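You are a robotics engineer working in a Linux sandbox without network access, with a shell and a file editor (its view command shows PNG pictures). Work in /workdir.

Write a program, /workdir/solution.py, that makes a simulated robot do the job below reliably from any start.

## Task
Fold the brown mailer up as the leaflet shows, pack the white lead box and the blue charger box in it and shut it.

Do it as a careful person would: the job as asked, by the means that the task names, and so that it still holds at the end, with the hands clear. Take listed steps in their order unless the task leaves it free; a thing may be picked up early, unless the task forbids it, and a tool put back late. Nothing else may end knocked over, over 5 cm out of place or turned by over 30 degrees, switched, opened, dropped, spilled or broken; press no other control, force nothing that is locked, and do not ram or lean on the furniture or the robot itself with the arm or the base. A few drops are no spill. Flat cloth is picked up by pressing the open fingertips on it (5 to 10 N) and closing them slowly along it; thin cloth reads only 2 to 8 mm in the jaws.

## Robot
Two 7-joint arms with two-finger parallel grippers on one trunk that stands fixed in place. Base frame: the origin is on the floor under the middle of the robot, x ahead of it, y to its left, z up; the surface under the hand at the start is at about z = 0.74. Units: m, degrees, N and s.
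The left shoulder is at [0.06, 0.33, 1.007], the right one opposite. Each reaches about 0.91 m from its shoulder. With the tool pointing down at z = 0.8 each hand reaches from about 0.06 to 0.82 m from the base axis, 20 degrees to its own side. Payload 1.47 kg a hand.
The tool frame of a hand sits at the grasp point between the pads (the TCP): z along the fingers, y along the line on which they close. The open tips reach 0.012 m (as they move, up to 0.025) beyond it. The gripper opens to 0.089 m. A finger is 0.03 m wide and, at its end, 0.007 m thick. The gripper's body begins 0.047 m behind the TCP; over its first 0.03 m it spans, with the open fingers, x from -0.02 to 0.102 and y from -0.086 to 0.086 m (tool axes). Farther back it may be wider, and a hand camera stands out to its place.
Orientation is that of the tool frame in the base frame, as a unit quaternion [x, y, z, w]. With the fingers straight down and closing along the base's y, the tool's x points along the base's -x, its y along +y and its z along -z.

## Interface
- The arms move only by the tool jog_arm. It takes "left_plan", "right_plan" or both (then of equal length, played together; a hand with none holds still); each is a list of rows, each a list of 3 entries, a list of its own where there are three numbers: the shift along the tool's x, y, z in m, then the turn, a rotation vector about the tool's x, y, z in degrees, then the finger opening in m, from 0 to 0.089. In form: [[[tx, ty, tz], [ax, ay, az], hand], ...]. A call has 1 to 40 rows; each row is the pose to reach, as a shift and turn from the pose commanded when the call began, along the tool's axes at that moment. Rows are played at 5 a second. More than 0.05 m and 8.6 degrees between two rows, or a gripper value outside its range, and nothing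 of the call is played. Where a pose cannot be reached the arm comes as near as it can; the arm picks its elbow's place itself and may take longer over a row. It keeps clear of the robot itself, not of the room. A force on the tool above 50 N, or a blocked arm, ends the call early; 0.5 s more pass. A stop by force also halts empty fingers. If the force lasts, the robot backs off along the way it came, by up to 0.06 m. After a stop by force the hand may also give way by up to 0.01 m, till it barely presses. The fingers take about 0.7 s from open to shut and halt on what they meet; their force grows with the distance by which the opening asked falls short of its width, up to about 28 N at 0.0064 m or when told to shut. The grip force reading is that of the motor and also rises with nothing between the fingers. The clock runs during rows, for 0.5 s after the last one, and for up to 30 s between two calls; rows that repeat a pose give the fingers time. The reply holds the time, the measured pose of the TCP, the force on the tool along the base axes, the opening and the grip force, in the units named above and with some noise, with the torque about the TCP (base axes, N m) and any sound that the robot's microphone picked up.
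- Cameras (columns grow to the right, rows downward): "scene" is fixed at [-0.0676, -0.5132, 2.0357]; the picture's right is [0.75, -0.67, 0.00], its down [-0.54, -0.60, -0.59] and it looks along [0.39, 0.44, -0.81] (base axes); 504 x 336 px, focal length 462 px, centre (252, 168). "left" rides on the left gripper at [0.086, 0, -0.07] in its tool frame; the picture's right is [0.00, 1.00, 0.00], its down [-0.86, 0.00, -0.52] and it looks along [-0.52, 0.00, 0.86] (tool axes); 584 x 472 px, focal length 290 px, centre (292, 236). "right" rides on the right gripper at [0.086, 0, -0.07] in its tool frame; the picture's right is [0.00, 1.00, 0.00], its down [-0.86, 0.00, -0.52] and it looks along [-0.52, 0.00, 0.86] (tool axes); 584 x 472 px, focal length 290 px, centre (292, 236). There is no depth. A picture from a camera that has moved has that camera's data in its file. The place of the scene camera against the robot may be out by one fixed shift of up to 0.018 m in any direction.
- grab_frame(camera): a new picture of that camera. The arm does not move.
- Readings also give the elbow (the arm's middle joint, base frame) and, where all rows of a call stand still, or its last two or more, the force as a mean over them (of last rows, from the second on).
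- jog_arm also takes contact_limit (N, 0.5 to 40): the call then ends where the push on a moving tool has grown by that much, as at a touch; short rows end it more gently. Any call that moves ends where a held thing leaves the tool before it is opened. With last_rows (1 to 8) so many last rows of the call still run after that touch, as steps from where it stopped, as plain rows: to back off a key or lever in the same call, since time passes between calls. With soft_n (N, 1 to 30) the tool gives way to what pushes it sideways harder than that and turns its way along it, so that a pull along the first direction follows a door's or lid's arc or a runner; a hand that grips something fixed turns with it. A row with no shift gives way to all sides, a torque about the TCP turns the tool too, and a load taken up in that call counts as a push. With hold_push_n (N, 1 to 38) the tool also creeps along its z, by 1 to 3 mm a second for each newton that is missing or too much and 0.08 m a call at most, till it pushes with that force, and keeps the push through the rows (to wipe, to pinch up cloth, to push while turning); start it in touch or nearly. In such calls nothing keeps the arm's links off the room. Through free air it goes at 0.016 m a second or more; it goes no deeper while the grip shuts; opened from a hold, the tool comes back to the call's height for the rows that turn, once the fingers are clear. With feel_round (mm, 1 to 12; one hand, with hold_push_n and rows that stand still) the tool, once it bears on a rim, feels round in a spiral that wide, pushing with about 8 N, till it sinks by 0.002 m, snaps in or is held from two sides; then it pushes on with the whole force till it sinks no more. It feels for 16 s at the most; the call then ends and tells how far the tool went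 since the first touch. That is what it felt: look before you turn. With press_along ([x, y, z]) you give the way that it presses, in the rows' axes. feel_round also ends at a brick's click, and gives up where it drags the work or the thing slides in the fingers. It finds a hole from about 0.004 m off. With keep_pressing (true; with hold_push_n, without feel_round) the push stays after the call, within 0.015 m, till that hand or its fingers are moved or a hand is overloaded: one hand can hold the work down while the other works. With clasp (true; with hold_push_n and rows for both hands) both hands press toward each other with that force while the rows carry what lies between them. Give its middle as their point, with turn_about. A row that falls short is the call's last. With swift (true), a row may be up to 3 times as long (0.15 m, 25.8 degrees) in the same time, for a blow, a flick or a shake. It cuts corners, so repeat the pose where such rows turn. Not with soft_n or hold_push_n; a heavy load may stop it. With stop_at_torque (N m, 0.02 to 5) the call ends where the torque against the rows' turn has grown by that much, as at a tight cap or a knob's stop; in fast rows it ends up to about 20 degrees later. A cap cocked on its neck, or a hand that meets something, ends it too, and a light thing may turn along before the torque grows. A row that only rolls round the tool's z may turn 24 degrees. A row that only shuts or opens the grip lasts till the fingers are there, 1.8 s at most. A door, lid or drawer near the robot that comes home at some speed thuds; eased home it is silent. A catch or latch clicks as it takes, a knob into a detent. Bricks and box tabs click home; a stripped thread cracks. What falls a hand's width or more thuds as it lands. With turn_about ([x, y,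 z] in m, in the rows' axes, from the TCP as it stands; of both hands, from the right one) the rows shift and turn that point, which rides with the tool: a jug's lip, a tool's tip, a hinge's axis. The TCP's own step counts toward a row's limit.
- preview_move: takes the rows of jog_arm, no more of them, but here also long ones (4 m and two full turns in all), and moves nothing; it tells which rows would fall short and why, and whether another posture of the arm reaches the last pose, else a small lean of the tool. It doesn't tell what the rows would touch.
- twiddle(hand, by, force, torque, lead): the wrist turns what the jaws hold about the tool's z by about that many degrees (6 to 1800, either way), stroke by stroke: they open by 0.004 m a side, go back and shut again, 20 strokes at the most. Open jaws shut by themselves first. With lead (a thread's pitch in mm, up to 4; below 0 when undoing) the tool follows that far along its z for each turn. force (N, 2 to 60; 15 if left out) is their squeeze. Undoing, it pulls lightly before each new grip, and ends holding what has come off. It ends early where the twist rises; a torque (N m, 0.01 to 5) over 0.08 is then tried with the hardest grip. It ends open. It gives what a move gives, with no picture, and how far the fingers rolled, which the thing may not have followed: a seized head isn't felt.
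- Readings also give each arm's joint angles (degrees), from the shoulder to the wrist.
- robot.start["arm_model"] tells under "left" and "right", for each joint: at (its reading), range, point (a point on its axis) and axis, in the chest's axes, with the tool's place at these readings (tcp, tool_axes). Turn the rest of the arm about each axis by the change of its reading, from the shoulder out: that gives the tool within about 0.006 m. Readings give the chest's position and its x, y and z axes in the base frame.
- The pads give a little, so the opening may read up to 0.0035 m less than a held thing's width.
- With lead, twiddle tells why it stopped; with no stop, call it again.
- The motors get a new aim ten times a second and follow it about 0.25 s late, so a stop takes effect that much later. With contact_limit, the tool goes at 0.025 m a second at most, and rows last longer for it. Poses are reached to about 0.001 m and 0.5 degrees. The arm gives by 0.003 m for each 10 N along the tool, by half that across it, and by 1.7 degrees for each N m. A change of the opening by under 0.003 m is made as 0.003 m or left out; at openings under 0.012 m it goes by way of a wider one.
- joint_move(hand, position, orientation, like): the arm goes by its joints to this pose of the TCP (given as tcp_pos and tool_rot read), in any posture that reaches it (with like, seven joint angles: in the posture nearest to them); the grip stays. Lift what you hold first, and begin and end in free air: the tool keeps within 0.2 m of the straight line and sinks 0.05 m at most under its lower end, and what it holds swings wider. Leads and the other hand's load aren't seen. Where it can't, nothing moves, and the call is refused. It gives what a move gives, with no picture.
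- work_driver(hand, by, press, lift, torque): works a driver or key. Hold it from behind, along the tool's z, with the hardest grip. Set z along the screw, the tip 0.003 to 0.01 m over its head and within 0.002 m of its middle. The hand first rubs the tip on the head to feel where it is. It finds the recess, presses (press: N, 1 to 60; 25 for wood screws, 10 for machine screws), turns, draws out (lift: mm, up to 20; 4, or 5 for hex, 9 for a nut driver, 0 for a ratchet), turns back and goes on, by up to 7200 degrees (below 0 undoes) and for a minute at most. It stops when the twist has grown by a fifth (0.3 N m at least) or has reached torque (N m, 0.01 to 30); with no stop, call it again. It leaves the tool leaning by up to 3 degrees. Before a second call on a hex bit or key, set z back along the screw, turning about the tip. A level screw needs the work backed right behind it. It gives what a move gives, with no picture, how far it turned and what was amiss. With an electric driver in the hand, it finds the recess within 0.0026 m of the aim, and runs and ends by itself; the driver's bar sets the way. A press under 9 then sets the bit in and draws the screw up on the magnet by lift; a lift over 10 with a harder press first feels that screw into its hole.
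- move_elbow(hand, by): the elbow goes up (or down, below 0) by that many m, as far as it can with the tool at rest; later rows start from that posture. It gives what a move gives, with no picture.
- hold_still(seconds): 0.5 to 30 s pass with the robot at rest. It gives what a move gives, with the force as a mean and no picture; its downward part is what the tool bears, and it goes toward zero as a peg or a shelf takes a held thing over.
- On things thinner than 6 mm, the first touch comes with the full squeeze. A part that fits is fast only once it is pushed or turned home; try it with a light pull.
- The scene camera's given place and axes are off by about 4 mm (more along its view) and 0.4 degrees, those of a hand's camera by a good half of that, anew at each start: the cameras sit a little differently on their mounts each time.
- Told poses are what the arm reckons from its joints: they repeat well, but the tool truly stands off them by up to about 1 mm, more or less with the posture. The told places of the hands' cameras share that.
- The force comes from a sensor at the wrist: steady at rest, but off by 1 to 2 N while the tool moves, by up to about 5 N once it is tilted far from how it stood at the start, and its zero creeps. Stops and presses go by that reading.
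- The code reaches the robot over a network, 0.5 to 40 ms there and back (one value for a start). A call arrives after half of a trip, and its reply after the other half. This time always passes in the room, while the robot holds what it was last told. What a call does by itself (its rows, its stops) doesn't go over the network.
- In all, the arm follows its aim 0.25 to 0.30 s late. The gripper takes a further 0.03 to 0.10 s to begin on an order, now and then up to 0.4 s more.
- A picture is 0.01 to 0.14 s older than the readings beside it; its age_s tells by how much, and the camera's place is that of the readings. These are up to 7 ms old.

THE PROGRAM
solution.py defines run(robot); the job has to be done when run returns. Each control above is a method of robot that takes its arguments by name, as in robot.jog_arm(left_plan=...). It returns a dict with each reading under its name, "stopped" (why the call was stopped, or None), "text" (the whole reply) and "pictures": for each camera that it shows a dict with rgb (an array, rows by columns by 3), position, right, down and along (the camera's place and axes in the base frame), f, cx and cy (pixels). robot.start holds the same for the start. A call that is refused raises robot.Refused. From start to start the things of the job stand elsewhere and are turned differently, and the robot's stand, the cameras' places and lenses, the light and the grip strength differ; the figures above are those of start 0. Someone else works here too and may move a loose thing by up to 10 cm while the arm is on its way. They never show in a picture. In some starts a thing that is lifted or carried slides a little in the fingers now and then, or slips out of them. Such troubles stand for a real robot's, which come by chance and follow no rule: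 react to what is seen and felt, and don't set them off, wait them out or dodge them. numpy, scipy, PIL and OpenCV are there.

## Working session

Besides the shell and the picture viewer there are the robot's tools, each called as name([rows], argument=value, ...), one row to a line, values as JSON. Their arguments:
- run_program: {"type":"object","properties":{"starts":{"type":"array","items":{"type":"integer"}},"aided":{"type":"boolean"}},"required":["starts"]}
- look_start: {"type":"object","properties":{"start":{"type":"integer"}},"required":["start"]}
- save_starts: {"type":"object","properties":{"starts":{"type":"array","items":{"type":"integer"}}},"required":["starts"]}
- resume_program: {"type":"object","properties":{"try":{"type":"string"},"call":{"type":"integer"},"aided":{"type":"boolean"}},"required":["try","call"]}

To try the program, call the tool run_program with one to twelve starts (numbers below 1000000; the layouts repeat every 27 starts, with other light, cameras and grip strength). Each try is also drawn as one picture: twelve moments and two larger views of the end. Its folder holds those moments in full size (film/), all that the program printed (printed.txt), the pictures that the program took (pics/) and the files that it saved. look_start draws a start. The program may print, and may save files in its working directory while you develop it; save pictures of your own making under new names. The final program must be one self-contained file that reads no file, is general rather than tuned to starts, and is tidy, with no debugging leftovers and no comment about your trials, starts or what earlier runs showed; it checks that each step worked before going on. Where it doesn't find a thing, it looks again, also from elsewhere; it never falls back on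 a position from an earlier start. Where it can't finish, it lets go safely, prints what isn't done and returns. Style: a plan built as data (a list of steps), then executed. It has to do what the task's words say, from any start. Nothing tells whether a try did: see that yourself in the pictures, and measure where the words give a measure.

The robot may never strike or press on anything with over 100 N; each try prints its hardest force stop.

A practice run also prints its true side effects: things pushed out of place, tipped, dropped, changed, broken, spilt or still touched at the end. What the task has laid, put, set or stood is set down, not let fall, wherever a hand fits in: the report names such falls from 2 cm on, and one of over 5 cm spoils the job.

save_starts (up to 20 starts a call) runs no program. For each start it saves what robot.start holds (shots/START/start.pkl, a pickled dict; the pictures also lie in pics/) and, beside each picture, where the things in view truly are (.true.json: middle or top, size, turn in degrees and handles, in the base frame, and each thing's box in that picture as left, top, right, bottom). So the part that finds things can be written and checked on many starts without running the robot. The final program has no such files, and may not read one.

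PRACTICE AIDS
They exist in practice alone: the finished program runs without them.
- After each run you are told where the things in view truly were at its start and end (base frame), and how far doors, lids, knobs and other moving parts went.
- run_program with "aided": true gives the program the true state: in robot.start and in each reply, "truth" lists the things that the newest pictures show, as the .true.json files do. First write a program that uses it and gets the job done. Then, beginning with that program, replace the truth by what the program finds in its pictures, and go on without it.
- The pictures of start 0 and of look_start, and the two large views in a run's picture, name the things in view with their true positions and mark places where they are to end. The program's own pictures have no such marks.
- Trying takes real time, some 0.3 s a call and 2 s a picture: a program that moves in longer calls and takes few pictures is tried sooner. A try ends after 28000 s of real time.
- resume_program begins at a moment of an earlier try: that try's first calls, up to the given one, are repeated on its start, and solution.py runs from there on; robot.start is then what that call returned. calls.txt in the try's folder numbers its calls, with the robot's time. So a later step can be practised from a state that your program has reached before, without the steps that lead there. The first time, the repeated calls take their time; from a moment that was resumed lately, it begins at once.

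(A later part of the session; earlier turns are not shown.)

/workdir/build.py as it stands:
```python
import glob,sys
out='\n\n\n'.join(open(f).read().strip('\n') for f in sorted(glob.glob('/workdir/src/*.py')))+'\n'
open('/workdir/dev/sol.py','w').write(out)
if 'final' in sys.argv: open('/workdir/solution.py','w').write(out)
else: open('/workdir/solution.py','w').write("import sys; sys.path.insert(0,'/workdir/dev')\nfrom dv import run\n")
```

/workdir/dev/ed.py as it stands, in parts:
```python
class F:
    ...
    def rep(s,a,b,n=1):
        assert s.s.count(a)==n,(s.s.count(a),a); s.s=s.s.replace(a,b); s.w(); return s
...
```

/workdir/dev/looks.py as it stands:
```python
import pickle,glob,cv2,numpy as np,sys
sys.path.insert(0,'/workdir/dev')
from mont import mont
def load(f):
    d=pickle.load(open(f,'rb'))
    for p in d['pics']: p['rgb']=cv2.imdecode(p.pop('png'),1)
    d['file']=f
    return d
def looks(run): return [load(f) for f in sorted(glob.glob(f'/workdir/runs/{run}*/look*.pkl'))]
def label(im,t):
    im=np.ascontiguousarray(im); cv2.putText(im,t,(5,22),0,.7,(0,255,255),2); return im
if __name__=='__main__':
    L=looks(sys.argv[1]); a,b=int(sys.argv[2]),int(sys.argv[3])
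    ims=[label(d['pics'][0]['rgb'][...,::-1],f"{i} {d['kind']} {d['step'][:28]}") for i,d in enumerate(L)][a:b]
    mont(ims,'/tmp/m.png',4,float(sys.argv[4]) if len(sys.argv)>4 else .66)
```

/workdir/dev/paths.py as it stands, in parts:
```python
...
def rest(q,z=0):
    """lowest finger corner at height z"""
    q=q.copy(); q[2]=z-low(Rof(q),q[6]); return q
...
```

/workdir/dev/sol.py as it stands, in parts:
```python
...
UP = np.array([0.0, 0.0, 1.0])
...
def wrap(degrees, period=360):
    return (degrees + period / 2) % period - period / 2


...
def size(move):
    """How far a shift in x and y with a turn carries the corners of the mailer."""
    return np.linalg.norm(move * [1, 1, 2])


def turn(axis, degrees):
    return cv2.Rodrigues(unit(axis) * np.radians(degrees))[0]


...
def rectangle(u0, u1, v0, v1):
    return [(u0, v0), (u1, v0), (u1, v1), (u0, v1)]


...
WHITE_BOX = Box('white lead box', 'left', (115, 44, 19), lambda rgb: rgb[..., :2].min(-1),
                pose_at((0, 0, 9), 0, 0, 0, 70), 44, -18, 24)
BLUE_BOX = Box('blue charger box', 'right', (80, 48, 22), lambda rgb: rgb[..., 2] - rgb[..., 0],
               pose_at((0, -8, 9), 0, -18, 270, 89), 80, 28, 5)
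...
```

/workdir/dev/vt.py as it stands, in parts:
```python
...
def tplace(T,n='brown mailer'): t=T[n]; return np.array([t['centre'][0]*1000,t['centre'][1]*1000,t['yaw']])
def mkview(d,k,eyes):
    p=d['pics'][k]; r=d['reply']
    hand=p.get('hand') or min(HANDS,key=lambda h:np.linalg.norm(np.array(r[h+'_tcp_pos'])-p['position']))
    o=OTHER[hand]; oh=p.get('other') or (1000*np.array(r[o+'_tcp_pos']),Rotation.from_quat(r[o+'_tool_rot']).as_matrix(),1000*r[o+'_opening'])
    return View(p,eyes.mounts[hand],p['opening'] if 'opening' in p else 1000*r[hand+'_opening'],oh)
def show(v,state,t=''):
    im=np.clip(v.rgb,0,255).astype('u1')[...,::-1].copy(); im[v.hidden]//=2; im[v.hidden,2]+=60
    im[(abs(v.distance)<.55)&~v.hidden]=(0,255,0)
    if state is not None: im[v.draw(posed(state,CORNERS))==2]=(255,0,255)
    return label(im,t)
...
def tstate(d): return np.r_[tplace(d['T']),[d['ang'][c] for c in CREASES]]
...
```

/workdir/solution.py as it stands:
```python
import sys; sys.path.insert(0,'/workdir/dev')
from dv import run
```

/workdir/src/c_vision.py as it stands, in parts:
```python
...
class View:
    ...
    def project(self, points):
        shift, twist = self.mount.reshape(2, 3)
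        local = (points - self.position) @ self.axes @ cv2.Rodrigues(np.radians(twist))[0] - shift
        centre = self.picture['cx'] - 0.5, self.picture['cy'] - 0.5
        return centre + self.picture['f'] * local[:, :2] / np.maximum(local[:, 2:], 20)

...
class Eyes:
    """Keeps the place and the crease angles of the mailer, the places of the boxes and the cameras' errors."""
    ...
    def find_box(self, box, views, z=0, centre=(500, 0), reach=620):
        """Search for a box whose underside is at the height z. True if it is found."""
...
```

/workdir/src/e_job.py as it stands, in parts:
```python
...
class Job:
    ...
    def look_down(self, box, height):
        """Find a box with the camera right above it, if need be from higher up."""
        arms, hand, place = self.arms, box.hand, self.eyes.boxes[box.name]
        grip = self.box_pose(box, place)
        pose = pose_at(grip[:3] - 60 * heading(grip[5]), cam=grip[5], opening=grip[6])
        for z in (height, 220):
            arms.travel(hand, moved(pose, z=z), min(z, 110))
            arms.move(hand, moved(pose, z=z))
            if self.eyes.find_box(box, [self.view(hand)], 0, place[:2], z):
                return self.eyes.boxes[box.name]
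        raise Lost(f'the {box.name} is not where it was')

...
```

```bash
cd /workdir && sed -n 300,550p src/e_job.py; cat dev/dv.py dev/cfg.py; cat dev/S dev/G dev/ed.py
```

```text
        for newtons in (10, 13, 16):
            floor = max(arms.touch_down(hand, start), -0.5)
            pressed = resting(path(0, 2.5), floor - 1)
            off = (pressed - path(0))[:3]
            arms.move(hand, resting(start, floor - 0.5))
            arms.move(hand, pressed, step=2)
            # The push takes a while to build up, so the pad waits on the bench for it within the same call.
            angles = np.r_[np.zeros(10), np.linspace(0, 1, 31)[1:] ** 1.3 * rubbed]
            arms.move(hand, *[moved(path(angle), *off) for angle in angles], **arms.pushing(hand, inward, newtons))
            now = arms.pose(hand)
            if (now - path(rubbed))[:3] @ inward < 12 or np.linalg.norm(arms.force(hand)) > 2:
                onward = trace(partial(path, overlap=3), rubbed, goal)
                return arms.move(hand, *[pose for pose in onward if (pose - now)[:3] @ inward > 5], step=10)
            arms.move(hand, moved(now, z=15), moved(start, z=now[2] + 15))
        raise Trouble('the pad slips off the edge of the card')

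    def fold_front(self, hand):
        arms, start = self.arms, self.eyes.angles['front'] - 10
        if start < 3:
            self.rub_up(hand, front_path, FRONT_EDGE, 46, 134, via=60)
        else:
            arms.travel(hand, front_path(start, -6, 11))
            arms.move(hand, front_path(start, -6, 11), *trace(partial(front_path, depth=11), start, 134))
        arms.wait(SET_TIME)
        clear = opened(moved(front_path(78), v=-10), 50)
        arms.move(hand, *trace(front_path, 134, 78, step=15), clear, moved(clear, z=40))

    def lift_back(self, hand):
        arms = self.arms
        self.rub_up(hand, back_path, WING_EDGE, 45, 86)
        arms.wait(SET_TIME)
        arms.move(hand, *trace(lambda angle: back_path(angle, 0, 14, 66), 86, 26, step=6))
        arms.move(hand, moved(arms.pose(hand), u=70, v=15, z=20))

    def fold_back(self, hand):
        arms, path = self.arms, lambda angle, overlap=0: back_path(angle, overlap, 14, 66)
        _, v, z = on_card(self.eyes.angles, f'wing {hand}', SIDE[hand] * 110, 224)
        start = max(15, bearing(v - 59, z) - 10)
        arms.travel(hand, moved(path(start, -8), u=70), 130)
        arms.move(hand, moved(path(start, -8), u=70), path(start, -8), *trace(path, start, 142))
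        arms.wait(SET_TIME)
        arms.move(hand, *trace(lambda angle: back_path(angle, opening=66), 142, 66, step=6))
        arms.move(hand, moved(arms.pose(hand), u=90, z=30))

    def fold_ears(self, hand):
        arms = self.arms
        for wall in ('back', 'front'):
            if self.eyes.angles[f'{wall} ear {hand}'] < 75:
                path = partial(ear_path, wall)
                entry = moved(path(-15), u=40 * (wall == 'back'))
                arms.travel(hand, entry, 150 if wall == 'back' else 110)
                arms.move(hand, entry, path(-15), *trace(path, -15, 155, step=10))
                arms.wait(SET_TIME)
                arms.move(hand, *trace(path, 155, 70, step=12), moved(path(70), u=15))

    def raise_side(self, hand):
        arms = self.arms
        if on_card(self.eyes.angles, f'inner {hand}', SIDE[hand] * 235, 0)[2] < 16:
            self.rub_up(hand, side_path, SIDE_EDGE, 30, 55)
            arms.wait(3)
            arms.move(hand, *trace(side_path, 55, 20, step=5), side_path(20, -8))
        else:
            arms.travel(hand, side_path(20, -8))
        arms.move(hand, side_path(20, -8, 16), *trace(lambda angle: side_path(angle, 0, 16), 15, 65, step=5),
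                  *trace(raise_path, (0, 60), (45, 40), (92, 40), (92, 55), step=5))
        arms.wait(SET_TIME)
        clear = moved(raise_path(55, 30), u=20)
        arms.move(hand, *trace(raise_path, (92, 55), (55, 30), step=6), moved(clear, z=5), moved(clear, z=50))

    def roll_side(self, hand):
        """Roll the inner wall over the ears and press its tabs home."""
        arms, angles = self.arms, self.eyes.angles
        if angles[f'top {hand}'] + angles[f'inner {hand}'] < 75:
            entry = moved(roll_path(50, 25), u=15)
            way = trace(roll_path, (50, 25), (91, 45), (91, 75), step=6) + trace(roll_path, (90, 75), (90, 99), step=3)
        else:
            # A wall that has sprung out again is pushed upright from outside.
            entry = pose_at((165, 20, 40), 35, -25, 270, 68, pad=-34)
            way = [moved(entry, u=-15, z=2), moved(entry, u=-40, z=12), moved(entry, u=-64, z=12), roll_path(90, 99)]
        arms.travel(hand, moved(entry, u=10, z=60))
        arms.move(hand, entry, *way, *trace(roll_path, (90, 99), (90, 150), step=3), step=20)
        for _ in range(3):
            arms.move(hand, roll_path(90, 150), *trace(roll_path, (90, 150), (90, 180), step=2))
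            arms.move(hand, moved(arms.pose(hand), z=-6), step=2, contact_limit=5)
            arms.grip(hand, 0)
            if arms.gap(hand) < 13:
                break
        else:
            raise Trouble('the tabs catch on the floor')
        arms.clicks = 0
        for _ in range(3):
            arms.press(hand, 30)
            arms.move(hand, *[opened(arms.pose(hand), 13)] * 12, **arms.pushing(hand, -UP, 30))
            if arms.clicks >= 2:
                break
            arms.grip(hand, 0)
        arms.grip(hand, 28)
        arms.rise(hand, 90)

    def fold_wing(self, hand):
        arms = self.arms
        arms.travel(hand, pose_at((200, 0, 140), cam=225))
        arms.move(hand, moved(wing_path(-18), u=60), wing_path(-18), *trace(wing_path, -18, 163, step=8))
        arms.wait(SET_TIME)
        arms.move(hand, *trace(wing_path, 163, 70, step=12), moved(wing_path(70), u=40), pose_at((200, 0, 190), cam=225))

    def fold_tuck(self, hand):
        arms, start = self.arms, max(0, self.eyes.angles['tuck'])
        outside = pose_at((260, 20, 200), cam=0, opening=44)
        arms.to_station(hand, 0)
        arms.move(hand, outside, moved(tuck_path(start, 44), u=60, z=20), tuck_path(start, 44))
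        arms.grip(hand, 0)
        arms.move(hand, *trace(tuck_path, start, 95))
        arms.wait(SET_TIME)
        arms.move(hand, *trace(tuck_path, 95, 55, step=6))
        arms.grip(hand, 30)
        arms.move(hand, moved(tuck_path(55, 30), u=60, z=10), outside)

    def shut_lid(self, hand):
        """Bring the lid over with the tuck curled in, let the tuck go inside the front wall, and press."""
        arms, start, corner = self.arms, lid_path(-6, 32, 89), lid_and_tuck_path(68, 102)
        arms.to_station(hand, start[5])
        arms.move(hand, moved(start, u=200, v=10, z=20), moved(start, v=10, z=20), start)
        arms.move(hand, *trace(lid_path, (-6, 32, 89), (0, 32, 89), (52, 12, 89), step=3),
                  *trace(lid_and_tuck_path, (52, 32), (52, 113), (60, 109), (68, 102), step=3),
                  *trace(lid_path, (68, corner[4], corner[6]), (68, -10, 70)),
                  *trace(lid_path, (68, -10, 70), (89, -10, 70), step=2))
        arms.move(hand, *[arms.pose(hand)] * 12, **arms.pushing(hand, -UP, 15))
        arms.wait(3)
        arms.rise(hand, 70)

    def free(self, hand):
        """Get a hand clear of the work from wherever it stopped."""
        arms = self.arms
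        arms.take_reading(hand)
        arms.loaded, box = False, self.carried
        if box and box.hand == hand:
            self.carried = None
            if self.gripped(box):
                arms.rise(hand, max(0, 96 - arms.pose(hand)[2]))
                return self.put_on_bench(box, self.eyes.boxes[box.name])
            arms.grip(hand, min(89, box.width + 8))
        elif hand not in self.holds:
            arms.grip(hand, min(89, arms.gap(hand) + 14))
        if hand not in self.holds and np.linalg.norm(arms.pose(hand)[3:5]) < 55:
            arms.rise(hand, max(0, 110 - arms.pose(hand)[2]))
        self.let_go(hand)

    def recover(self, trouble):
        """Free both hands, the one that holds the mailer last, and find everything again."""
        for hand in sorted(HANDS, key=lambda hand: hand in self.holds):
            for _ in range(2):
                try:
                    self.free(hand)
                    break
                except (Trouble, self.robot.Refused) as more:
                    print(f'The {hand} hand is not free yet: {more}')
        self.stale = self.stale or isinstance(trouble, Lost)


# ------------------------------------------------------------------ the plan

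# In a folding step one hand works while the other takes `hold`. `goal` gives the least, the usual and the
# greatest angle that each crease may end at; `locks` are the angles that can no longer change after the step.
Step = namedtuple('Step', 'name action arguments hold goal locks', defaults=((), None, {}, {}))


def ears_step(side):
    return Step(f'turn in the {side} ears', Job.fold_ears, (side,), BASE,
                {f'{wall} ear {side}': (65, 85, 115) for wall in ('back', 'front')})


def side_steps(side, raising_hold, rolling_hold, **locks):
    outer, top, inner = (f'{name} {side}' for name in ('outer', 'top', 'inner'))
    return [
        Step(f'raise the {side} side', Job.raise_side, (side,), raising_hold,
             {outer: (32, 50, 100), top: (0, 22, 125), inner: (-10, 3, 100)}),
        Step(f'roll the {side} inner wall in', Job.roll_side, (side,), rolling_hold,
             {outer: (81, 90, 99), top: (55, 88, 125), inner: (55, 92, 125)},
             {outer: 90, top: 90, inner: 90, f'front ear {side}': 90, f'back ear {side}': 90, **locks})]


PLAN = [
    Step('find the mailer and the boxes', Job.survey),
    Step('make room on the right', Job.move_aside, (BLUE_BOX,)),
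    Step('make room on the left', Job.move_aside, (WHITE_BOX,)),
    Step('lay the blank square', Job.square_up),
    Step('raise the front wall', Job.fold_front, ('right',), BASE_BEHIND_FRONT, {'front': (55, 76, 100)}),
    Step('lift the back wall', Job.lift_back, ('right',), BASE_BEFORE_BACK, {'back': (18, 36, 100)}),
    Step('raise the back wall', Job.fold_back, ('right',), SIDE_PANEL, {'back': (52, 72, 100)}),
    ears_step('right'),
    ears_step('left'),
    *side_steps('left', BASE, EARS),
    *side_steps('right', WALL, WALL, front=89, back=89.5),
    Step('pack the white lead box', Job.pack, (WHITE_BOX,)),
    Step('make room behind it', Job.shove, (WHITE_BOX, -26)),
    Step('pack the blue charger box', Job.pack, (BLUE_BOX,)),
    Step('turn in the right wing', Job.fold_wing, ('right',), WALL, {'wing right': (85, 94, 120)}),
    Step('turn in the left wing', Job.fold_wing, ('left',), WALL, {'wing left': (85, 94, 120)}),
    Step('crease the tuck', Job.fold_tuck, ('left',), WALL, {'tuck': (35, 53, 100)}),
    Step('shut the lid', Job.shut_lid, ('left',), RIM, {'lid': (85, 90, 100), 'tuck': (70, 88, 125)}),
]
TRIES = 3


def unmet(job, step):
    """Look at the creases that a step works on, and tell which of them are not as they should be."""
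    job.look(step.arguments[0], {crease: usual for crease, (_, usual, _) in step.goal.items()})
    return [f'the {crease} crease stands at {job.eyes.angles[crease]:.0f} degrees'
            for crease, (least, _, most) in step.goal.items() if not least <= job.eyes.angles[crease] <= most]


def attempt(job, step, again):
    """Do a step once; raises Trouble unless the cameras then show its goal."""
    if job.stale:
        job.survey()
    if step.hold:
        job.hold(OTHER[step.arguments[0]], step.hold)
    if again and step.goal and not unmet(job, step) and not step.locks:
        return
    step.action(job, *step.arguments)
    faults = step.goal and unmet(job, step)
    if faults:
        raise Trouble(', '.join(faults))
    job.eyes.locked.update(step.locks)


def execute(job, plan):
    for index, step in enumerate(plan):
        for tries in range(TRIES):
            try:
                attempt(job, step, tries > 0)
                break
            except (Trouble, job.robot.Refused) as trouble:
                print(f'Could not {step.name}: {trouble}')
                job.recover(trouble)
        else:
            print('Not done:', '; '.join(left.name for left in plan[index:]))
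            return
    for hand in HANDS:
        job.let_go(hand)
    print('The mailer is packed and shut.')


def run(robot):
    execute(Job(robot), PLAN)
"""dev wrapper: logging proxy, truth-based looks, state saving for resume"""
import sol, pickle, json, os, time, traceback, builtins, numpy as np, cv2
from sol import *
import cfg
np.set_printoptions(precision=1,suppress=True,linewidth=200)
_log=open('log.txt','a')
def log(*a): _log.write(' '.join(str(x) for x in a)+'\n'); _log.flush()
def say(*a): log('##',*a); builtins.print(*a) if cfg.PRINT else 0
sol.print=lambda *a:(log('## !!',*a),builtins.print(*a))
NAME={'front wall':'front','back wall':'back','lid':'lid','tuck flap':'tuck'}
for s_ in HANDS:
    for a_,b_ in (('front ear','front ear'),('back ear','back ear'),('outer wall','outer'),('wall top','top'),('inner wall','inner'),('lid wing','wing')): NAME[f'{s_} {a_}']=f'{b_} {s_}'
def short(k): w=k.split(); return k if len(w)==1 else (w[0][0]+'ear' if len(w)==3 else w[0])+w[-1][0].upper()
class Proxy:
    def __init__(s,robot):
        s.r=robot; s.start=robot.start; s.Refused=robot.Refused; s.n=0; s.T={}; s.ang=dict.fromkeys(CREASES,0.); s.said=dict(s.ang); s.job=None; s.note(robot.start); s.pl=None; s.bp={}
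    def note(s,r):
        for t in r.get('truth',[]) or []:
            n=t['name'].replace('brown mailer ',''); s.T[n]=t
            if 'now' in t: s.ang[NAME[n]]=t['now']
    def place(s,n='brown mailer'): t=s.T[n]; return np.array([t['centre'][0]*1000,t['centre'][1]*1000,t['yaw']])
    def __getattr__(s,name):
        f=getattr(s.r,name)
        def g(**kw):
            s.n+=1
            try: r=f(**kw)
            except Exception as e: log(s.n,name,'REFUSED',e); raise
            s.note(r); A=s.job.arms; m=''
            if name=='grab_frame' or kw.get('seconds')==.5: return r
            for h in HANDS:
                F=A.own_axes(h).T@r[h+'_contact_force']
                if h+'_plan' in kw or kw.get('hand')==h:
                    R=Rotation.from_quat(r[h+'_tool_rot']).as_matrix(); o=r[h+'_opening']*1000
                    p=A.own_axes(h).T@(np.array(r[h+'_tcp_pos'])*1000+R[:,2]*tip_length(min(o,89))-A.origin)
                    m+=f" {h[0]}{p} F{F.round()} o{o:.0f}{'/%.0fN'%r[h+'_finger_force'] if r[h+'_finger_force']>2 else ''} j{[round(r[h+'_joint angles'][i]) for i in (0,2,6)]}"
                elif np.linalg.norm(F)>2: m+=f" |{h[0]}F{F.round()}"
            odd=[l[:140] for l in r['text'].split('\n') if not l.startswith(('left_','right_','time','chest','left joints','right joints','truth','stops so far')) and 'changed by as much' not in l and l.strip()]
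            ch={k:v for k,v in s.ang.items() if abs(v-s.said[k])>cfg.TOL}; s.said.update(ch)
            m+=''.join(f' {short(k)}={v:.0f}' for k,v in ch.items())
            if 'brown mailer' in s.T:
                p=np.r_[s.place(),s.T['brown mailer'].get('tilt',0)]
                if s.pl is None or abs(p-s.pl).max()>1.5: m+=f' AT{p.round()}'; s.pl=p
            for b in ('blue charger box','white lead box'):
                if b in s.T:
                    p=np.r_[s.place(b),s.T[b]['centre'][2]*1000-740,s.T[b].get('tilt',0)]
                    if b not in s.bp or abs(p-s.bp[b]).max()>1.5: m+=f' {b[:4]}{p.round()}'; s.bp[b]=p
            log(s.n,'t%.0f'%r['time'],name[:4] if name!='jog_arm' else '',m,'STOP' if r['stopped'] else '',odd or '')
            return r
        return g
_V=View.__init__
def _init(s,picture,mount,opening,other): s.args=(opening,other); s.raw=picture; _V(s,{**{k:picture[k] for k in ('position','right','down','along','f','cx','cy')},'rgb':np.array(picture['rgb'])},mount,opening,other)
View.__init__=_init
class DevJob(Job):
    shot=0; depth=0; stepname=''
    def __init__(s,P):
        Job.__init__(s,P); e=s.eyes
        for name in ('follow','find','calibrate','find_box'): s.wrap(name)
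    def wrap(s,name):
        f=getattr(Eyes,name)
        def g(*a):
            e=s.eyes; P=s.robot
            if s.depth: return f(e,*a)
            import copy; before=copy.deepcopy({k:v for k,v in e.__dict__.items() if not callable(v)})
            s.depth=1; t=time.time()
            try: ok=f(e,*a)
            finally: s.depth=0
            views=a[1] if name=='find_box' else a[0]; s.shot+=1
            args=[x.name if isinstance(x,Box) else x for x in a if x is not views]
            if cfg.DUMP:
                pics=[{**{k:v for k,v in w.picture.items() if k!='rgb'},'png':cv2.imencode('.png',w.picture['rgb'])[1],'opening':w.args[0],'other':w.args[1],'hand':[h for h in HANDS if e.mounts[h] is w.mount][0]} for w in views]
                pickle.dump(dict(kind=name,pics=pics,T=P.T,ang=dict(P.ang),extra=args,step=s.stepname,n=P.n,eyes=before,reply=None),open('look%03d.pkl'%s.shot,'wb'))
            m=f'   >{s.shot} {name} {ok}'
            if name=='find_box':
                n=a[0].name; m+=f' {n[:5]} sc{e.score:.0f}'
                if ok:
                    m+=f' {e.boxes[n]}'
                    if n in P.T: d=e.boxes[n]-P.place(n); d[2]=wrap(d[2],180); m+=f' err{d}'
            else:
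                m+=f' sh{e.share:.2f}'
                if 'brown mailer' in P.T: m+=f' err{e.place-P.place()} '+' '.join(f'{short(k)}={v:.0f}/{P.ang[k]:.0f}' for k,v in e.angles.items() if k not in e.locked and abs(v-P.ang[k])>8 or (name=='follow' and k in a[1]))
                else: m+=f' {e.place} '+' '.join(f'{short(k)}={v:.0f}' for k,v in e.angles.items() if name=='follow' and k in a[1])
                if name=='calibrate': m+=str({h:v.round(2).tolist() for h,v in e.mounts.items()})
            log(m); return ok
        setattr(s.eyes,name,g)
def run(robot):
    P=Proxy(robot); job=DevJob(P); P.job=job; plan=PLAN
    if cfg.RESUME:
        st=pickle.load(open(cfg.RESUME,'rb')); job.arms.__dict__.update(st['arms']); job.eyes.__dict__.update(st['eyes']); job.site=st['site']; job.packed=[b for b in (WHITE_BOX,BLUE_BOX) if b.name in st.get('packed',[])]
        job.holds={h:getattr(sol,n) for h,n in st['holds'].items()}; P.n=st['n']; P.T={**st['T'],**P.T}; P.ang=st['ang']; P.said=dict(P.ang); plan=PLAN[cfg.FROM:]
    if cfg.UNTIL: plan=plan[:cfg.UNTIL-(len(PLAN)-len(plan))]
    real=sol.attempt; sol.TRIES=cfg.TRIES
    def attempt(job,step,again):
        i=[x.name for x in PLAN].index(step.name); job.stepname=step.name
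        st=dict(i=i,n=P.n,T=P.T,ang=P.ang,site=job.site,eyes={k:v for k,v in job.eyes.__dict__.items() if not callable(v)},packed=[b.name for b in job.packed],arms={k:v for k,v in job.arms.__dict__.items() if k not in('robot','reply')},
                holds={h:[n for n in dir(sol) if getattr(sol,n) is v][0] for h,v in job.holds.items()})
        if not os.path.exists('st%02d.pkl'%i): pickle.dump(st,open('st%02d.pkl'%i,'wb'))
        before=dict(P.ang); n=P.n; log('== step',i,step.name,'from call',n)
        try: real(job,step,again)
        finally: say(i,step.name,'@%d t%.0f'%(n,job.arms.reply['time']),P.place().round() if 'brown mailer' in P.T else '',' '.join(f'{short(k)}={v:.0f}' for k,v in P.ang.items() if abs(v-before[k])>2.5))
    sol.attempt=attempt
    try:
        if hasattr(cfg,'go'): cfg.go(job,P,log)
        else: sol.execute(job,plan)
    except Exception: log(traceback.format_exc()); raise
RESUME='/workdir/runs/070_start7/st12.pkl'; FROM=12; UNTIL=0; TRIES=2; DUMP=True; PRINT=False; TOL=2.9
#!/bin/bash
# step summaries of the last N runs
for d in $(ls -d /workdir/runs/*/ | sort -V | tail -${1:-1}); do echo $d; grep '^##\|Error\|REFUSED' $d/log.txt | cut -c4-${2:-170}; done
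#!/bin/bash
# G run from to [width]: compact log lines between two steps
sed -n "/^== step $2 /,/^== step $3 /p" /workdir/runs/$1*/log.txt | grep -v ' join \|[lr]\[2\(89\|9[01]\)\.' | sed 's/|[lr]F\[[^]]*\]//; s/ j\[[^]]*\]//; s/\. / /g; s/\.\]/]/g; s/  */ /g; s/stopped in row//; s/the held thing left.*/LEFT/' | cut -c1-${4:-120}
class F:
    def __init__(s,p): s.p='/workdir/'+p; s.s=open(s.p).read()
    def rep(s,a,b,n=1):
        assert s.s.count(a)==n,(s.s.count(a),a); s.s=s.s.replace(a,b); s.w(); return s
    def between(s,a,b,new):
        i=s.s.index(a); j=s.s.index(b,i); s.s=s.s[:i]+new+s.s[j:]; s.w(); return s
    def w(s): open(s.p,'w').write(s.s)
```

```bash
cd /workdir && cat dev/vt.py; dev/G 071 12 13 | head -40
```

```text
import sys,time; sys.path.insert(0,'/workdir/dev')
from looks import *
import sol; from sol import *
np.set_printoptions(precision=1,suppress=True,linewidth=200)
def tplace(T,n='brown mailer'): t=T[n]; return np.array([t['centre'][0]*1000,t['centre'][1]*1000,t['yaw']])
def mkview(d,k,eyes):
    p=d['pics'][k]; r=d['reply']
    hand=p.get('hand') or min(HANDS,key=lambda h:np.linalg.norm(np.array(r[h+'_tcp_pos'])-p['position']))
    o=OTHER[hand]; oh=p.get('other') or (1000*np.array(r[o+'_tcp_pos']),Rotation.from_quat(r[o+'_tool_rot']).as_matrix(),1000*r[o+'_opening'])
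    return View(p,eyes.mounts[hand],p['opening'] if 'opening' in p else 1000*r[hand+'_opening'],oh)
def show(v,state,t=''):
    im=np.clip(v.rgb,0,255).astype('u1')[...,::-1].copy(); im[v.hidden]//=2; im[v.hidden,2]+=60
    im[(abs(v.distance)<.55)&~v.hidden]=(0,255,0)
    if state is not None: im[v.draw(posed(state,CORNERS))==2]=(255,0,255)
    return label(im,t)
def short(k): w=k.split(); return k if len(w)==1 else (w[0][0]+'ear' if len(w)==3 else w[0])+w[-1][0].upper()
def tstate(d): return np.r_[tplace(d['T']),[d['ang'][c] for c in CREASES]]
def zoom(v,st,x0,y0,w,h,S=4):
    im=cv2.resize(np.asarray(v.picture['rgb'])[y0:y0+h,x0:x0+w,::-1],None,fx=S,fy=S,interpolation=cv2.INTER_NEAREST)
    D=cv2.resize(v.distance[y0:y0+h,x0:x0+w],None,fx=S,fy=S,interpolation=cv2.INTER_LINEAR); im[abs(D)<.6/S]=(0,255,0)
    Hd=cv2.resize(v.hidden[y0:y0+h,x0:x0+w].astype('u1'),None,fx=S,fy=S,interpolation=cv2.INTER_NEAREST)>0; im[Hd,2]=im[Hd,2]//2+70
    P=v.project(np.vstack(posed(st,RIMS)))[v.outline(st)]
    for p in P: cv2.circle(im,tuple(((p-[x0,y0]+.5)*S).astype(int).tolist()),2,(255,0,255),-1)
    return im
== step 12 roll the right inner wall in from call 410
413 t874 r[231 19.8 165.1] F[-0 -1 0] o68 
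414 t883 r[80.6 19.8 32.6] F[1 0 3] o40 fearR=90 topR=100 innerR=44 
415 t884 r[83.9 18.9 30.8] F[1 0 2] o40 innerR=48 
416 t888 r[93.6 20.4 28.1] F[-3 -2 8] o16/11N topR=75 innerR=97 
417 t889 r[94.3 19.6 28 ] F[-2 -1 1] o16/10N STOP 
418 t891 r[96.1 20.5 28.1] F[-1 -1 3] o9/15N innerR=108 
419 t893 r[96.3 21.3 16 ] F[-1 3 30] o10/16N topR=86 innerR=95 ['heard: click, click']
420 t897 r[96.3 18.7 12.8] F[-2 2 33] o13 topR=94 innerR=85 
421 t899 r[96.3 18.8 12.9] F[-1 1 32] o28 
422 t901 r[ 95.1 17 101.4] F[-0 -1 0] o28 
423 t904 r[ 70.7 -48.6 250.2] F[-1 -1 0] o0/16N 
 >1 follow True sh0.88 err[ 2.3 -0.5 -0.1] outerR=97/90 topR=5/94 innerR=-6/85
## 12 roll the right inner wall in @410 t905 [420 -3 -92] fearR=90 topR=94 innerR=85
## !! Could not roll the right inner wall in: the top right crease stands at 5 degrees, the inner right crease stands at
426 t907 r[ 69.2 -48.5 250.6] F[-1 -1 0] o14 
427 t908 r[ 69.2 -48.5 250.6] F[-1 -1 0] o14 
428 t911 r[288.9 -0.3 169.8] F[-0 -0 0] o0/16N 
429 t913 l[ 95.4 -26.1 45 ] F[-0 -1 -0] o34 
430 t914 l[ 96.2 -26.4 110.4] F[-0 -0 -0] o34 
== step 12 roll the right inner wall in from call 431
432 t918 l[ 92.5 -25.5 109.7] F[-0 -0 -1] o34 
433 t921 l[ 94.5 -24.5 45.1] F[-0 -1 0] o34 
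434 t923 l[ 94.5 -24.3 44.6] F[ 0 -1 -0] o10/20N 
435 t926 r[ 71.3 -49.5 248.7] F[-0 -1 0] o0/16N AT[421 -5 -92 0] 
 >2 follow True sh0.85 err[ 1.7 0 -0 ] outerR=98/90 topR=5/94 innerR=-6/85
438 t929 r[ 69.4 -51 250 ] F[-1 -0 0] o0/16N 
 >3 follow True sh0.91 err[ 2.1 0 -0 ] outerR=94/90 topR=8/94 innerR=-6/85
441 t933 r[231.9 19.6 165.5] F[-0 -1 0] o68 
442 t942 r[79.3 20 31.7] F[ 2 -0 0] o41 
443 t943 r[83.5 20 29.6] F[ 1 -0 0] o38 
444 t946 r[95.1 19.7 25.1] F[-0 -0 0] o12 
445 t948 r[95 20.2 19.2] F[ 0 -1 0] o12 
446 t949 r[94.7 20.3 19.1] F[-1 -0 3] o10/20N 
447 t952 r[94.8 21.4 15.7] F[-2 2 29] o10/20N 
448 t955 r[94.8 19 12.7] F[-3 3 28] o12 
449 t956 r[94.8 19.1 12.9] F[-3 2 32] o10/20N 
450 t959 r[96.3 17.6 13.4] F[-11 13 32] o10/20N 
451 t960 r[96.4 17.1 12.9] F[ 3 -2 30] o10/20N AT[419 -6 -92 0] 
452 t963 r[94.9 16.9 12.5] F[ 1 -0 30] o12 
```

```bash
cd /workdir && cat > /tmp/v1.py <<'E'
import sys; sys.path.insert(0,'/workdir/dev')
from vt import *
ims=[]
for f in ('runs/071_start7/look001.pkl','runs/070_start2/look028.pkl','runs/070_start7/look033.pkl'):
    d=load(f); e=Eyes(); e.__dict__.update(d['eyes']); v=mkview(d,0,e)
    st=tstate(d)
    ims.append(np.vstack([np.asarray(v.picture['rgb'])[...,::-1],show(v,st,f[5:])]))
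cv2.imwrite('/tmp/a.png',np.hstack(ims))
E
python3 /tmp/v1.py
```

```text
(no output)
```

View /tmp/a.png

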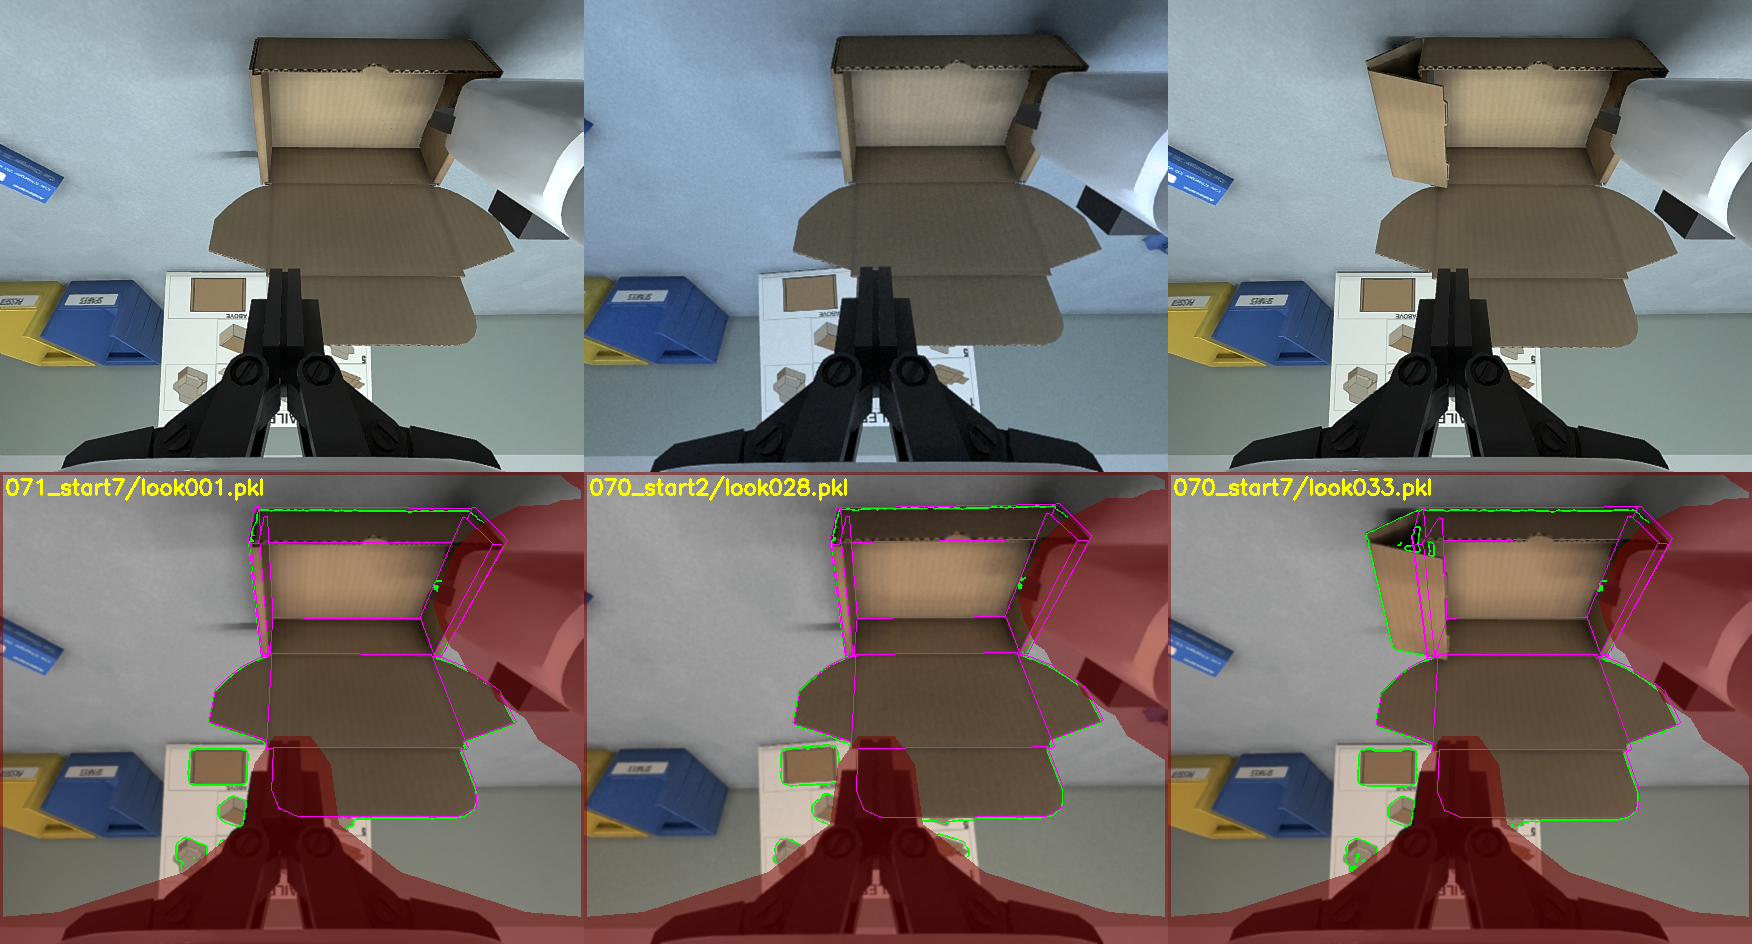

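```bash
cd /workdir && grep -ho "heard:[^']*" runs/*/log.txt | sort | uniq -c; grep -l "heard: click'" runs/*/log.txt | head; grep -h -B1 -A2 "heard: click'" runs/0[5-7]*/log.txt | cut -c1-200 | head -30
```

```text
      9 heard: click, click
```

```bash
cd /workdir && python3 - <<'E'
import sys; sys.path.insert(0,'dev')
from ed import F
f=F('src/e_job.py')
f.rep("{outer: (81, 90, 99), top: (55, 88, 125), inner: (55, 92, 125)},","{outer: (81, 90, 103), top: (-10, 88, 130), inner: (-10, 92, 130)},")
f.rep("""        if angles[f'top {hand}'] + angles[f'inner {hand}'] < 75:
""","""        if angles[f'outer {hand}'] < 81 and angles[f'top {hand}'] + angles[f'inner {hand}'] < 75:
""")
f.rep("""        arms, hand, place = self.arms, box.hand, self.eyes.boxes[box.name]
        for height in (110, 45, 45, 45):
            aimed, place = place, self.look_down(box, height)
            if height < 110 and size(wrap(place - aimed, np.array([1e4, 1e4, 180]))) < 15:
                break
""","""        arms, hand, place = self.arms, box.hand, self.look_down(box, 110)
        for _ in range(3):
            aimed, place = place, self.look_down(box, 45)
            if np.linalg.norm((place - aimed)[:2]) < 15:
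                break
""")
E
python3 build.py
```

```text
(no output)
```

resume_program(try="070_start7", call=410, aided=true)

```text
start 7: the program ran to its end; ended at 971 s after 66 calls; force stops 0; side effects: none; picture: runs/072_start7/film.png
truly, at the start (base frame, m): brown mailer middle [0.422, -0.045, 0.741], turned -159.0 degrees; white lead box middle [0.507, 0.277, 0.749], turned -49.0 degrees; brown mailer inside top [0.424, -0.048, 0.743], turned -159.0 degrees; blue charger box middle [0.501, -0.43, 0.751], turned -142.0 degrees; brown mailer left front ear middle [0.504, 0.083, 0.741], turned to -0.0 degrees (shut 90.0, open 0.0); brown mailer front wall middle [0.39, 0.041, 0.741], turned to 0.0 degrees (shut 90.0, open 0.0); brown mailer left outer wall middle [0.545, 0.002, 0.741], turned to -0.0 degrees (shut 90.0, open 0.0); brown mailer left wall top middle [0.578, 0.014, 0.741], turned to 0.0 degrees (shut 90.0, open 0.0); brown mailer left inner wall middle [0.611, 0.027, 0.741], turned to 0.0 degrees (shut 90.0, open 0.0); brown mailer right front ear middle [0.277, -0.003, 0.741], turned to -0.0 degrees (shut 90.0, open 0.0); brown mailer right lid wing middle [0.383, -0.254, 0.741], turned to 0.0 degrees (shut 90.0, open 0.0); brown mailer left back ear middle [0.567, -0.086, 0.741], turned to 0.0 degrees (shut 90.0, open 0.0); brown mailer right back ear middle [0.341, -0.172, 0.741], turned to 0.0 degrees (shut 90.0, open 0.0); brown mailer back wall middle [0.455, -0.13, 0.741], turned to -0.0 degrees (shut 90.0, open 0.0); brown mailer lid middle [0.486, -0.214, 0.741], turned to -0.0 degrees (shut 90.0, open 0.0); brown mailer right outer wall middle [0.3, -0.091, 0.741], turned to -0.0 degrees (shut 90.0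, open 0.0)
truly, at the end (base frame, m): brown mailer middle [0.42, -0.003, 0.741], turned -92.0 degrees; brown mailer inside top [0.424, -0.003, 0.743], turned -92.0 degrees; blue charger box middle [0.501, -0.43, 0.751], turned -142.0 degrees; brown mailer left lid wing middle [0.486, 0.106, 0.865], turned to 0.0 degrees (shut 90.0, open 0.0); brown mailer right lid wing middle [0.477, -0.116, 0.864], turned to -0.3 degrees (shut 90.0, open 0.0); brown mailer left wall top middle [0.424, 0.092, 0.807], turned to 86.9 degrees (shut 90.0, open 0.0); brown mailer right wall top middle [0.417, -0.098, 0.806], turned to 94.4 degrees (shut 90.0, open 0.0); brown mailer left outer wall middle [0.424, 0.095, 0.774], turned to 89.6 degrees (shut 90.0, open 0.0); brown mailer right outer wall middle [0.417, -0.101, 0.774], turned to 89.6 degrees (shut 90.0, open 0.0); brown mailer left inner wall middle [0.424, 0.088, 0.775], turned to 92.4 degrees (shut 90.0, open 0.0); brown mailer right inner wall middle [0.417, -0.094, 0.774], turned to 84.9 degrees (shut 90.0, open 0.0); brown mailer tuck flap middle [0.483, -0.005, 0.95], turned to 0.2 degrees (shut 90.0, open 0.0); brown mailer lid middle [0.481, -0.005, 0.864], turned to -0.5 degrees (shut 90.0, open 0.0); brown mailer back wall middle [0.48, -0.005, 0.774], turned to 89.4 degrees (shut 90.0, open 0.0); brown mailer front wall middle [0.361, -0.001, 0.774], turned to 89.4 degrees (shut 90.0, open 0.0); blue t-shirt middle [0.606, 0.553, 0.784], its own corners (two of the hem, then the upper outer ends) [[0.513, 0.545, 0.743], [0.617, 0.571, 0.742], [0.526, 0.428, 0.752], [0.538, 0.612, 0.741]], the middle of its top edge [0.716, 0.522, 0.744], 12% lying open
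truly, parts that move: brown mailer left front ear turns from 90 (shut) to 0 (open) degrees: -0 at the start, -0 to 90 on the way, 89.5 at the end; brown mailer front wall turns from 90 (shut) to 0 (open) degrees: 0 at the start, 0 to 89.4 on the way, 89.4 at the end; brown mailer left outer wall turns from 90 (shut) to 0 (open) degrees: -0 at the start, -0 to 90.4 on the way, 89.6 at the end; brown mailer left wall top turns from 90 (shut) to 0 (open) degrees: 0 at the start, 0 to 88.2 on the way, 86.9 at the end; brown mailer left inner wall turns from 90 (shut) to 0 (open) degrees: 0 at the start, 0 to 92.4 on the way, 92.4 at the end; brown mailer right front ear turns from 90 (shut) to 0 (open) degrees: -0 at the start, -0 to 90 on the way, 89.5 at the end; brown mailer right lid wing turns from 90 (shut) to 0 (open) degrees: 0 at the start, -0.3 to 0 on the way, -0.3 at the end; brown mailer left back ear turns from 90 (shut) to 0 (open) degrees: 0 at the start, 0 to 0 on the way, 0 at the end
Could not pack the white lead box: a pose is out of reach
The left hand is not free yet: a pose is out of reach
Could not pack the white lead box: a pose is out of reach
Not done: pack the white lead box; make room behind it; pack the blue charger box; turn in the right wing; turn in the left wing; crease the tuck; shut the lid
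```

```bash
cd /workdir && sed -n '/^== step 13/,$p' runs/072*/log.txt | cut -c1-260 | head -60
```

```text
== step 13 pack the white lead box from call 426
427 t908   r[291.5  -0.3 170.7] F[-0. -0.  0.] o0/16N j[15, -9, -138]  
428 t910   l[ 95.4 -26.3  45. ] F[-1. -0. -1.] o34 j[21, 14, -112]  
429 t910   l[ 95.8 -26.7 110.3] F[-0. -0. -0.] o34 j[25, 14, -129]  
430 t912   l[289.7  -0.1 169.8] F[ 0. -0.  0.] o0/14N j[16, -9, -144]  
431 t915   l[ 69.4 -49.8 248.3] F[-0. -0. -0.] o0/15N j[30, 16, -131]  
   >2 follow True sh0.85 err[ 2.3 -0.4 -0.1] 
434 t918   l[290.3   0.7 169.6] F[-0. -0.  0.] o0/15N j[16, -9, -143]  
435 t922 join  l[289.8   0.4 170. ] F[ 0. -0.  0.] o0/15N j[5, 2, 6]  
436 t923   l[347.3 -19.6 119.1] F[ 0. -0.  0.] o70 j[1, -3, -2]  
437 t924   l[348.5 -19.9 118.6] F[ 0. -0.  0.] o70 j[1, -3, -1]  
   >3 find_box True white sc25 [450.8 345.    0. ] err[-23.2   0.    0. ]
440 t927   l[346.8 -43.7  54.7] F[ 0. -1.  0.] o70 j[1, -4, -2]  
441 t928   l[347.1 -45.   53.5] F[ 0. -1. -0.] o70 j[1, -4, -2]  
   >4 find_box True white sc19 [422.3 345.  180. ] err[-51.7  -0.    0. ]
444 t930   l[346.2 -72.7  54.4] F[ 1. -0.  0.] o70 j[0, -4, -2]  
445 t931   l[346.  -72.6  54. ] F[ 1. -1.  0.] o70 j[0, -3, -1]  
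   >5 find_box True white sc13 [395.1 345.6 179. ] err[-78.9   0.6  -1. ]
448 t934   l[ 346.2 -100.1   53.9] F[ 0. -1.  0.] o70 j[0, -4, -3]  
449 t935   l[ 347.  -100.2   53.7] F[ 0. -0.  0.] o70 j[0, -4, -3]  
   >6 find_box False white sc2
452 t938   l[ 347.3 -101.1  229.4] F[-0. -1.  0.] o70 j[2, -4, -2]  
453 t939   l[346.9 -99.6 228.3] F[ 0. -1.  0.] o70 j[2, -4, -2]  
   >7 find_box True white sc10 [106.6 312.7  62. ] err[-367.4  -32.3   62. ]
456 t942   l[ 320.  -243.9  117. ] F[ 1. -1.  0.] o70 j[-20, 24, 19]  ["left hand out of reach, approached as far as the arm can: row 6 (row 6: the arm would meet the robot's body; short by 0.009 m and 2.0 degree"]
## 13 pack the white lead box @426 t942 [420.  -3. -92.] 
## !! Could not pack the white lead box: a pose is out of reach
457 t944   l[ 320.  -243.4  121.5] F[ 1. -0.  0.] o84 j[-20, 24, 19]  ["left hand out of reach, approached as far as the arm can: row 1 (row 1: the arm would meet the robot's body; short by 0.004 m and 0.0 degree"]
## !! The left hand is not free yet: a pose is out of reach
458 t945   l[ 320.  -243.4  123.5] F[ 1. -0.  0.] o89 j[-20, 24, 19]  
459 t946   l[ 320.  -243.4  123.5] F[ 1. -0.  0.] o89 j[-20, 24, 19]  
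460 t948   l[289.1   0.6 170.5] F[ 1. -0.  0.] o0/15N j[-46, 49, 28]  
461 t950   r[290.6  -0.3 171.2] F[-0. -0.  0.] o14 j[15, -9, -138]  
462 t950   r[290.6  -0.3 171.1] F[-0. -0.  0.] o14 j[15, -9, -138]  
== step 13 pack the white lead box from call 462
463 t951   l[290.3  -0.5 169.2] F[ 1. -0. -0.] o0/16N j[-46, 49, 28]  
464 t954 join  l[289.9  -0.3 169.4] F[ 0. -1.  0.] o0/15N j[6, 1, 114]  
465 t955   l[190.6 -49.9 245.7] F[ 1. -1. -0.] o0/15N j[12, 2, 114]  
   >8 follow True sh1.00 err[ 1.8 -1.  -0.1] 
468 t958   l[289.   -0.3 169.5] F[ 0. -0.  0.] o0/15N j[4, 2, 113]  
469 t960 join  l[289.9  -0.4 170.2] F[ 0. -0.  0.] o0/16N j[6, 0, 69]  
470 t963   l[ 264.  -237.6  134.2] F[ 0. -0.  0.] o51 j[17, 8, 79] STOP ["left hand out of reach, approached as far as the arm can: row 9 (row 9: the arm would meet the robot's body; short by 0.008 m and 0.0 degree", "stopped in row 10 (left hand): the arm was
## 13 pack the white lead box @462 t963 [420.  -3. -92.] 
## !! Could not pack the white lead box: a pose is out of reach
471 t964   l[ 264.  -237.7  138.4] F[ 0. -0.  0.] o65 j[17, 8, 79]  
472 t964   l[ 264.  -237.7  138.4] F[ 0. -0.  0.] o65 j[17, 8, 79]  
473 t967   l[289.7   0.3 169.9] F[ 0. -0.  0.] o0/16N j[4, 2, 68]  
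474 t968   r[289.9  -0.3 171.5] F[-0. -0.  0.] o28 j[15, -9, -138]  
475 t969   r[289.9  -0.3 171.5] F[-0. -0.  0.] o28 j[15, -9, -138]  
476 t970   r[289.9   0.1 169.8] F[-0. -0.  0.] o0/17N j[15, -9, -138]  
## !! Not done: pack the white lead box; make room behind it; pack the blue charger box; turn in the right wing; turn in the left wing; crease the tuck; shut the lid
```

```bash
cd /workdir && cat > /tmp/v2.py <<'E'
import sys; sys.path.insert(0,'/workdir/dev')
from vt import *
ims=[]
def boxdraw(im,v,box,place,z,col):
    l,w,h=box.size
    P=np.array([[*p,z+h] for p in rectangle(-l/2,l/2,-w/2,w/2)])@turn(UP,place[2]).T+[*place[:2],0]
    cv2.polylines(im,[v.project(P).astype('i4')],True,col,1)
for f in sys.argv[1:]:
    d=load(f); e=Eyes(); e.__dict__.update(d['eyes']); v=mkview(d,0,e)
    name,*rest=d['extra']; box=WHITE_BOX if 'white' in name else BLUE_BOX
    ok=e.find_box(box,[v],*rest)
    im=show(v,None,f[5:]+' %.0f'%e.score)
    z=rest[0] if rest else 0
    if name in d['T']: boxdraw(im,v,box,tplace(d['T'],name),z,(0,255,0))
    if ok: boxdraw(im,v,box,e.boxes[name],z,(255,0,255))
    ims.append(im)
while len(ims)%3 and len(ims)>3: ims.append(ims[0]*0)
cv2.imwrite('/tmp/a.png',np.vstack([np.hstack(ims[i:i+3]) for i in range(0,len(ims),3)]))
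E
python3 /tmp/v2.py runs/072_start7/look00{3,4,7}.pkl
```

```text
(no output)
```

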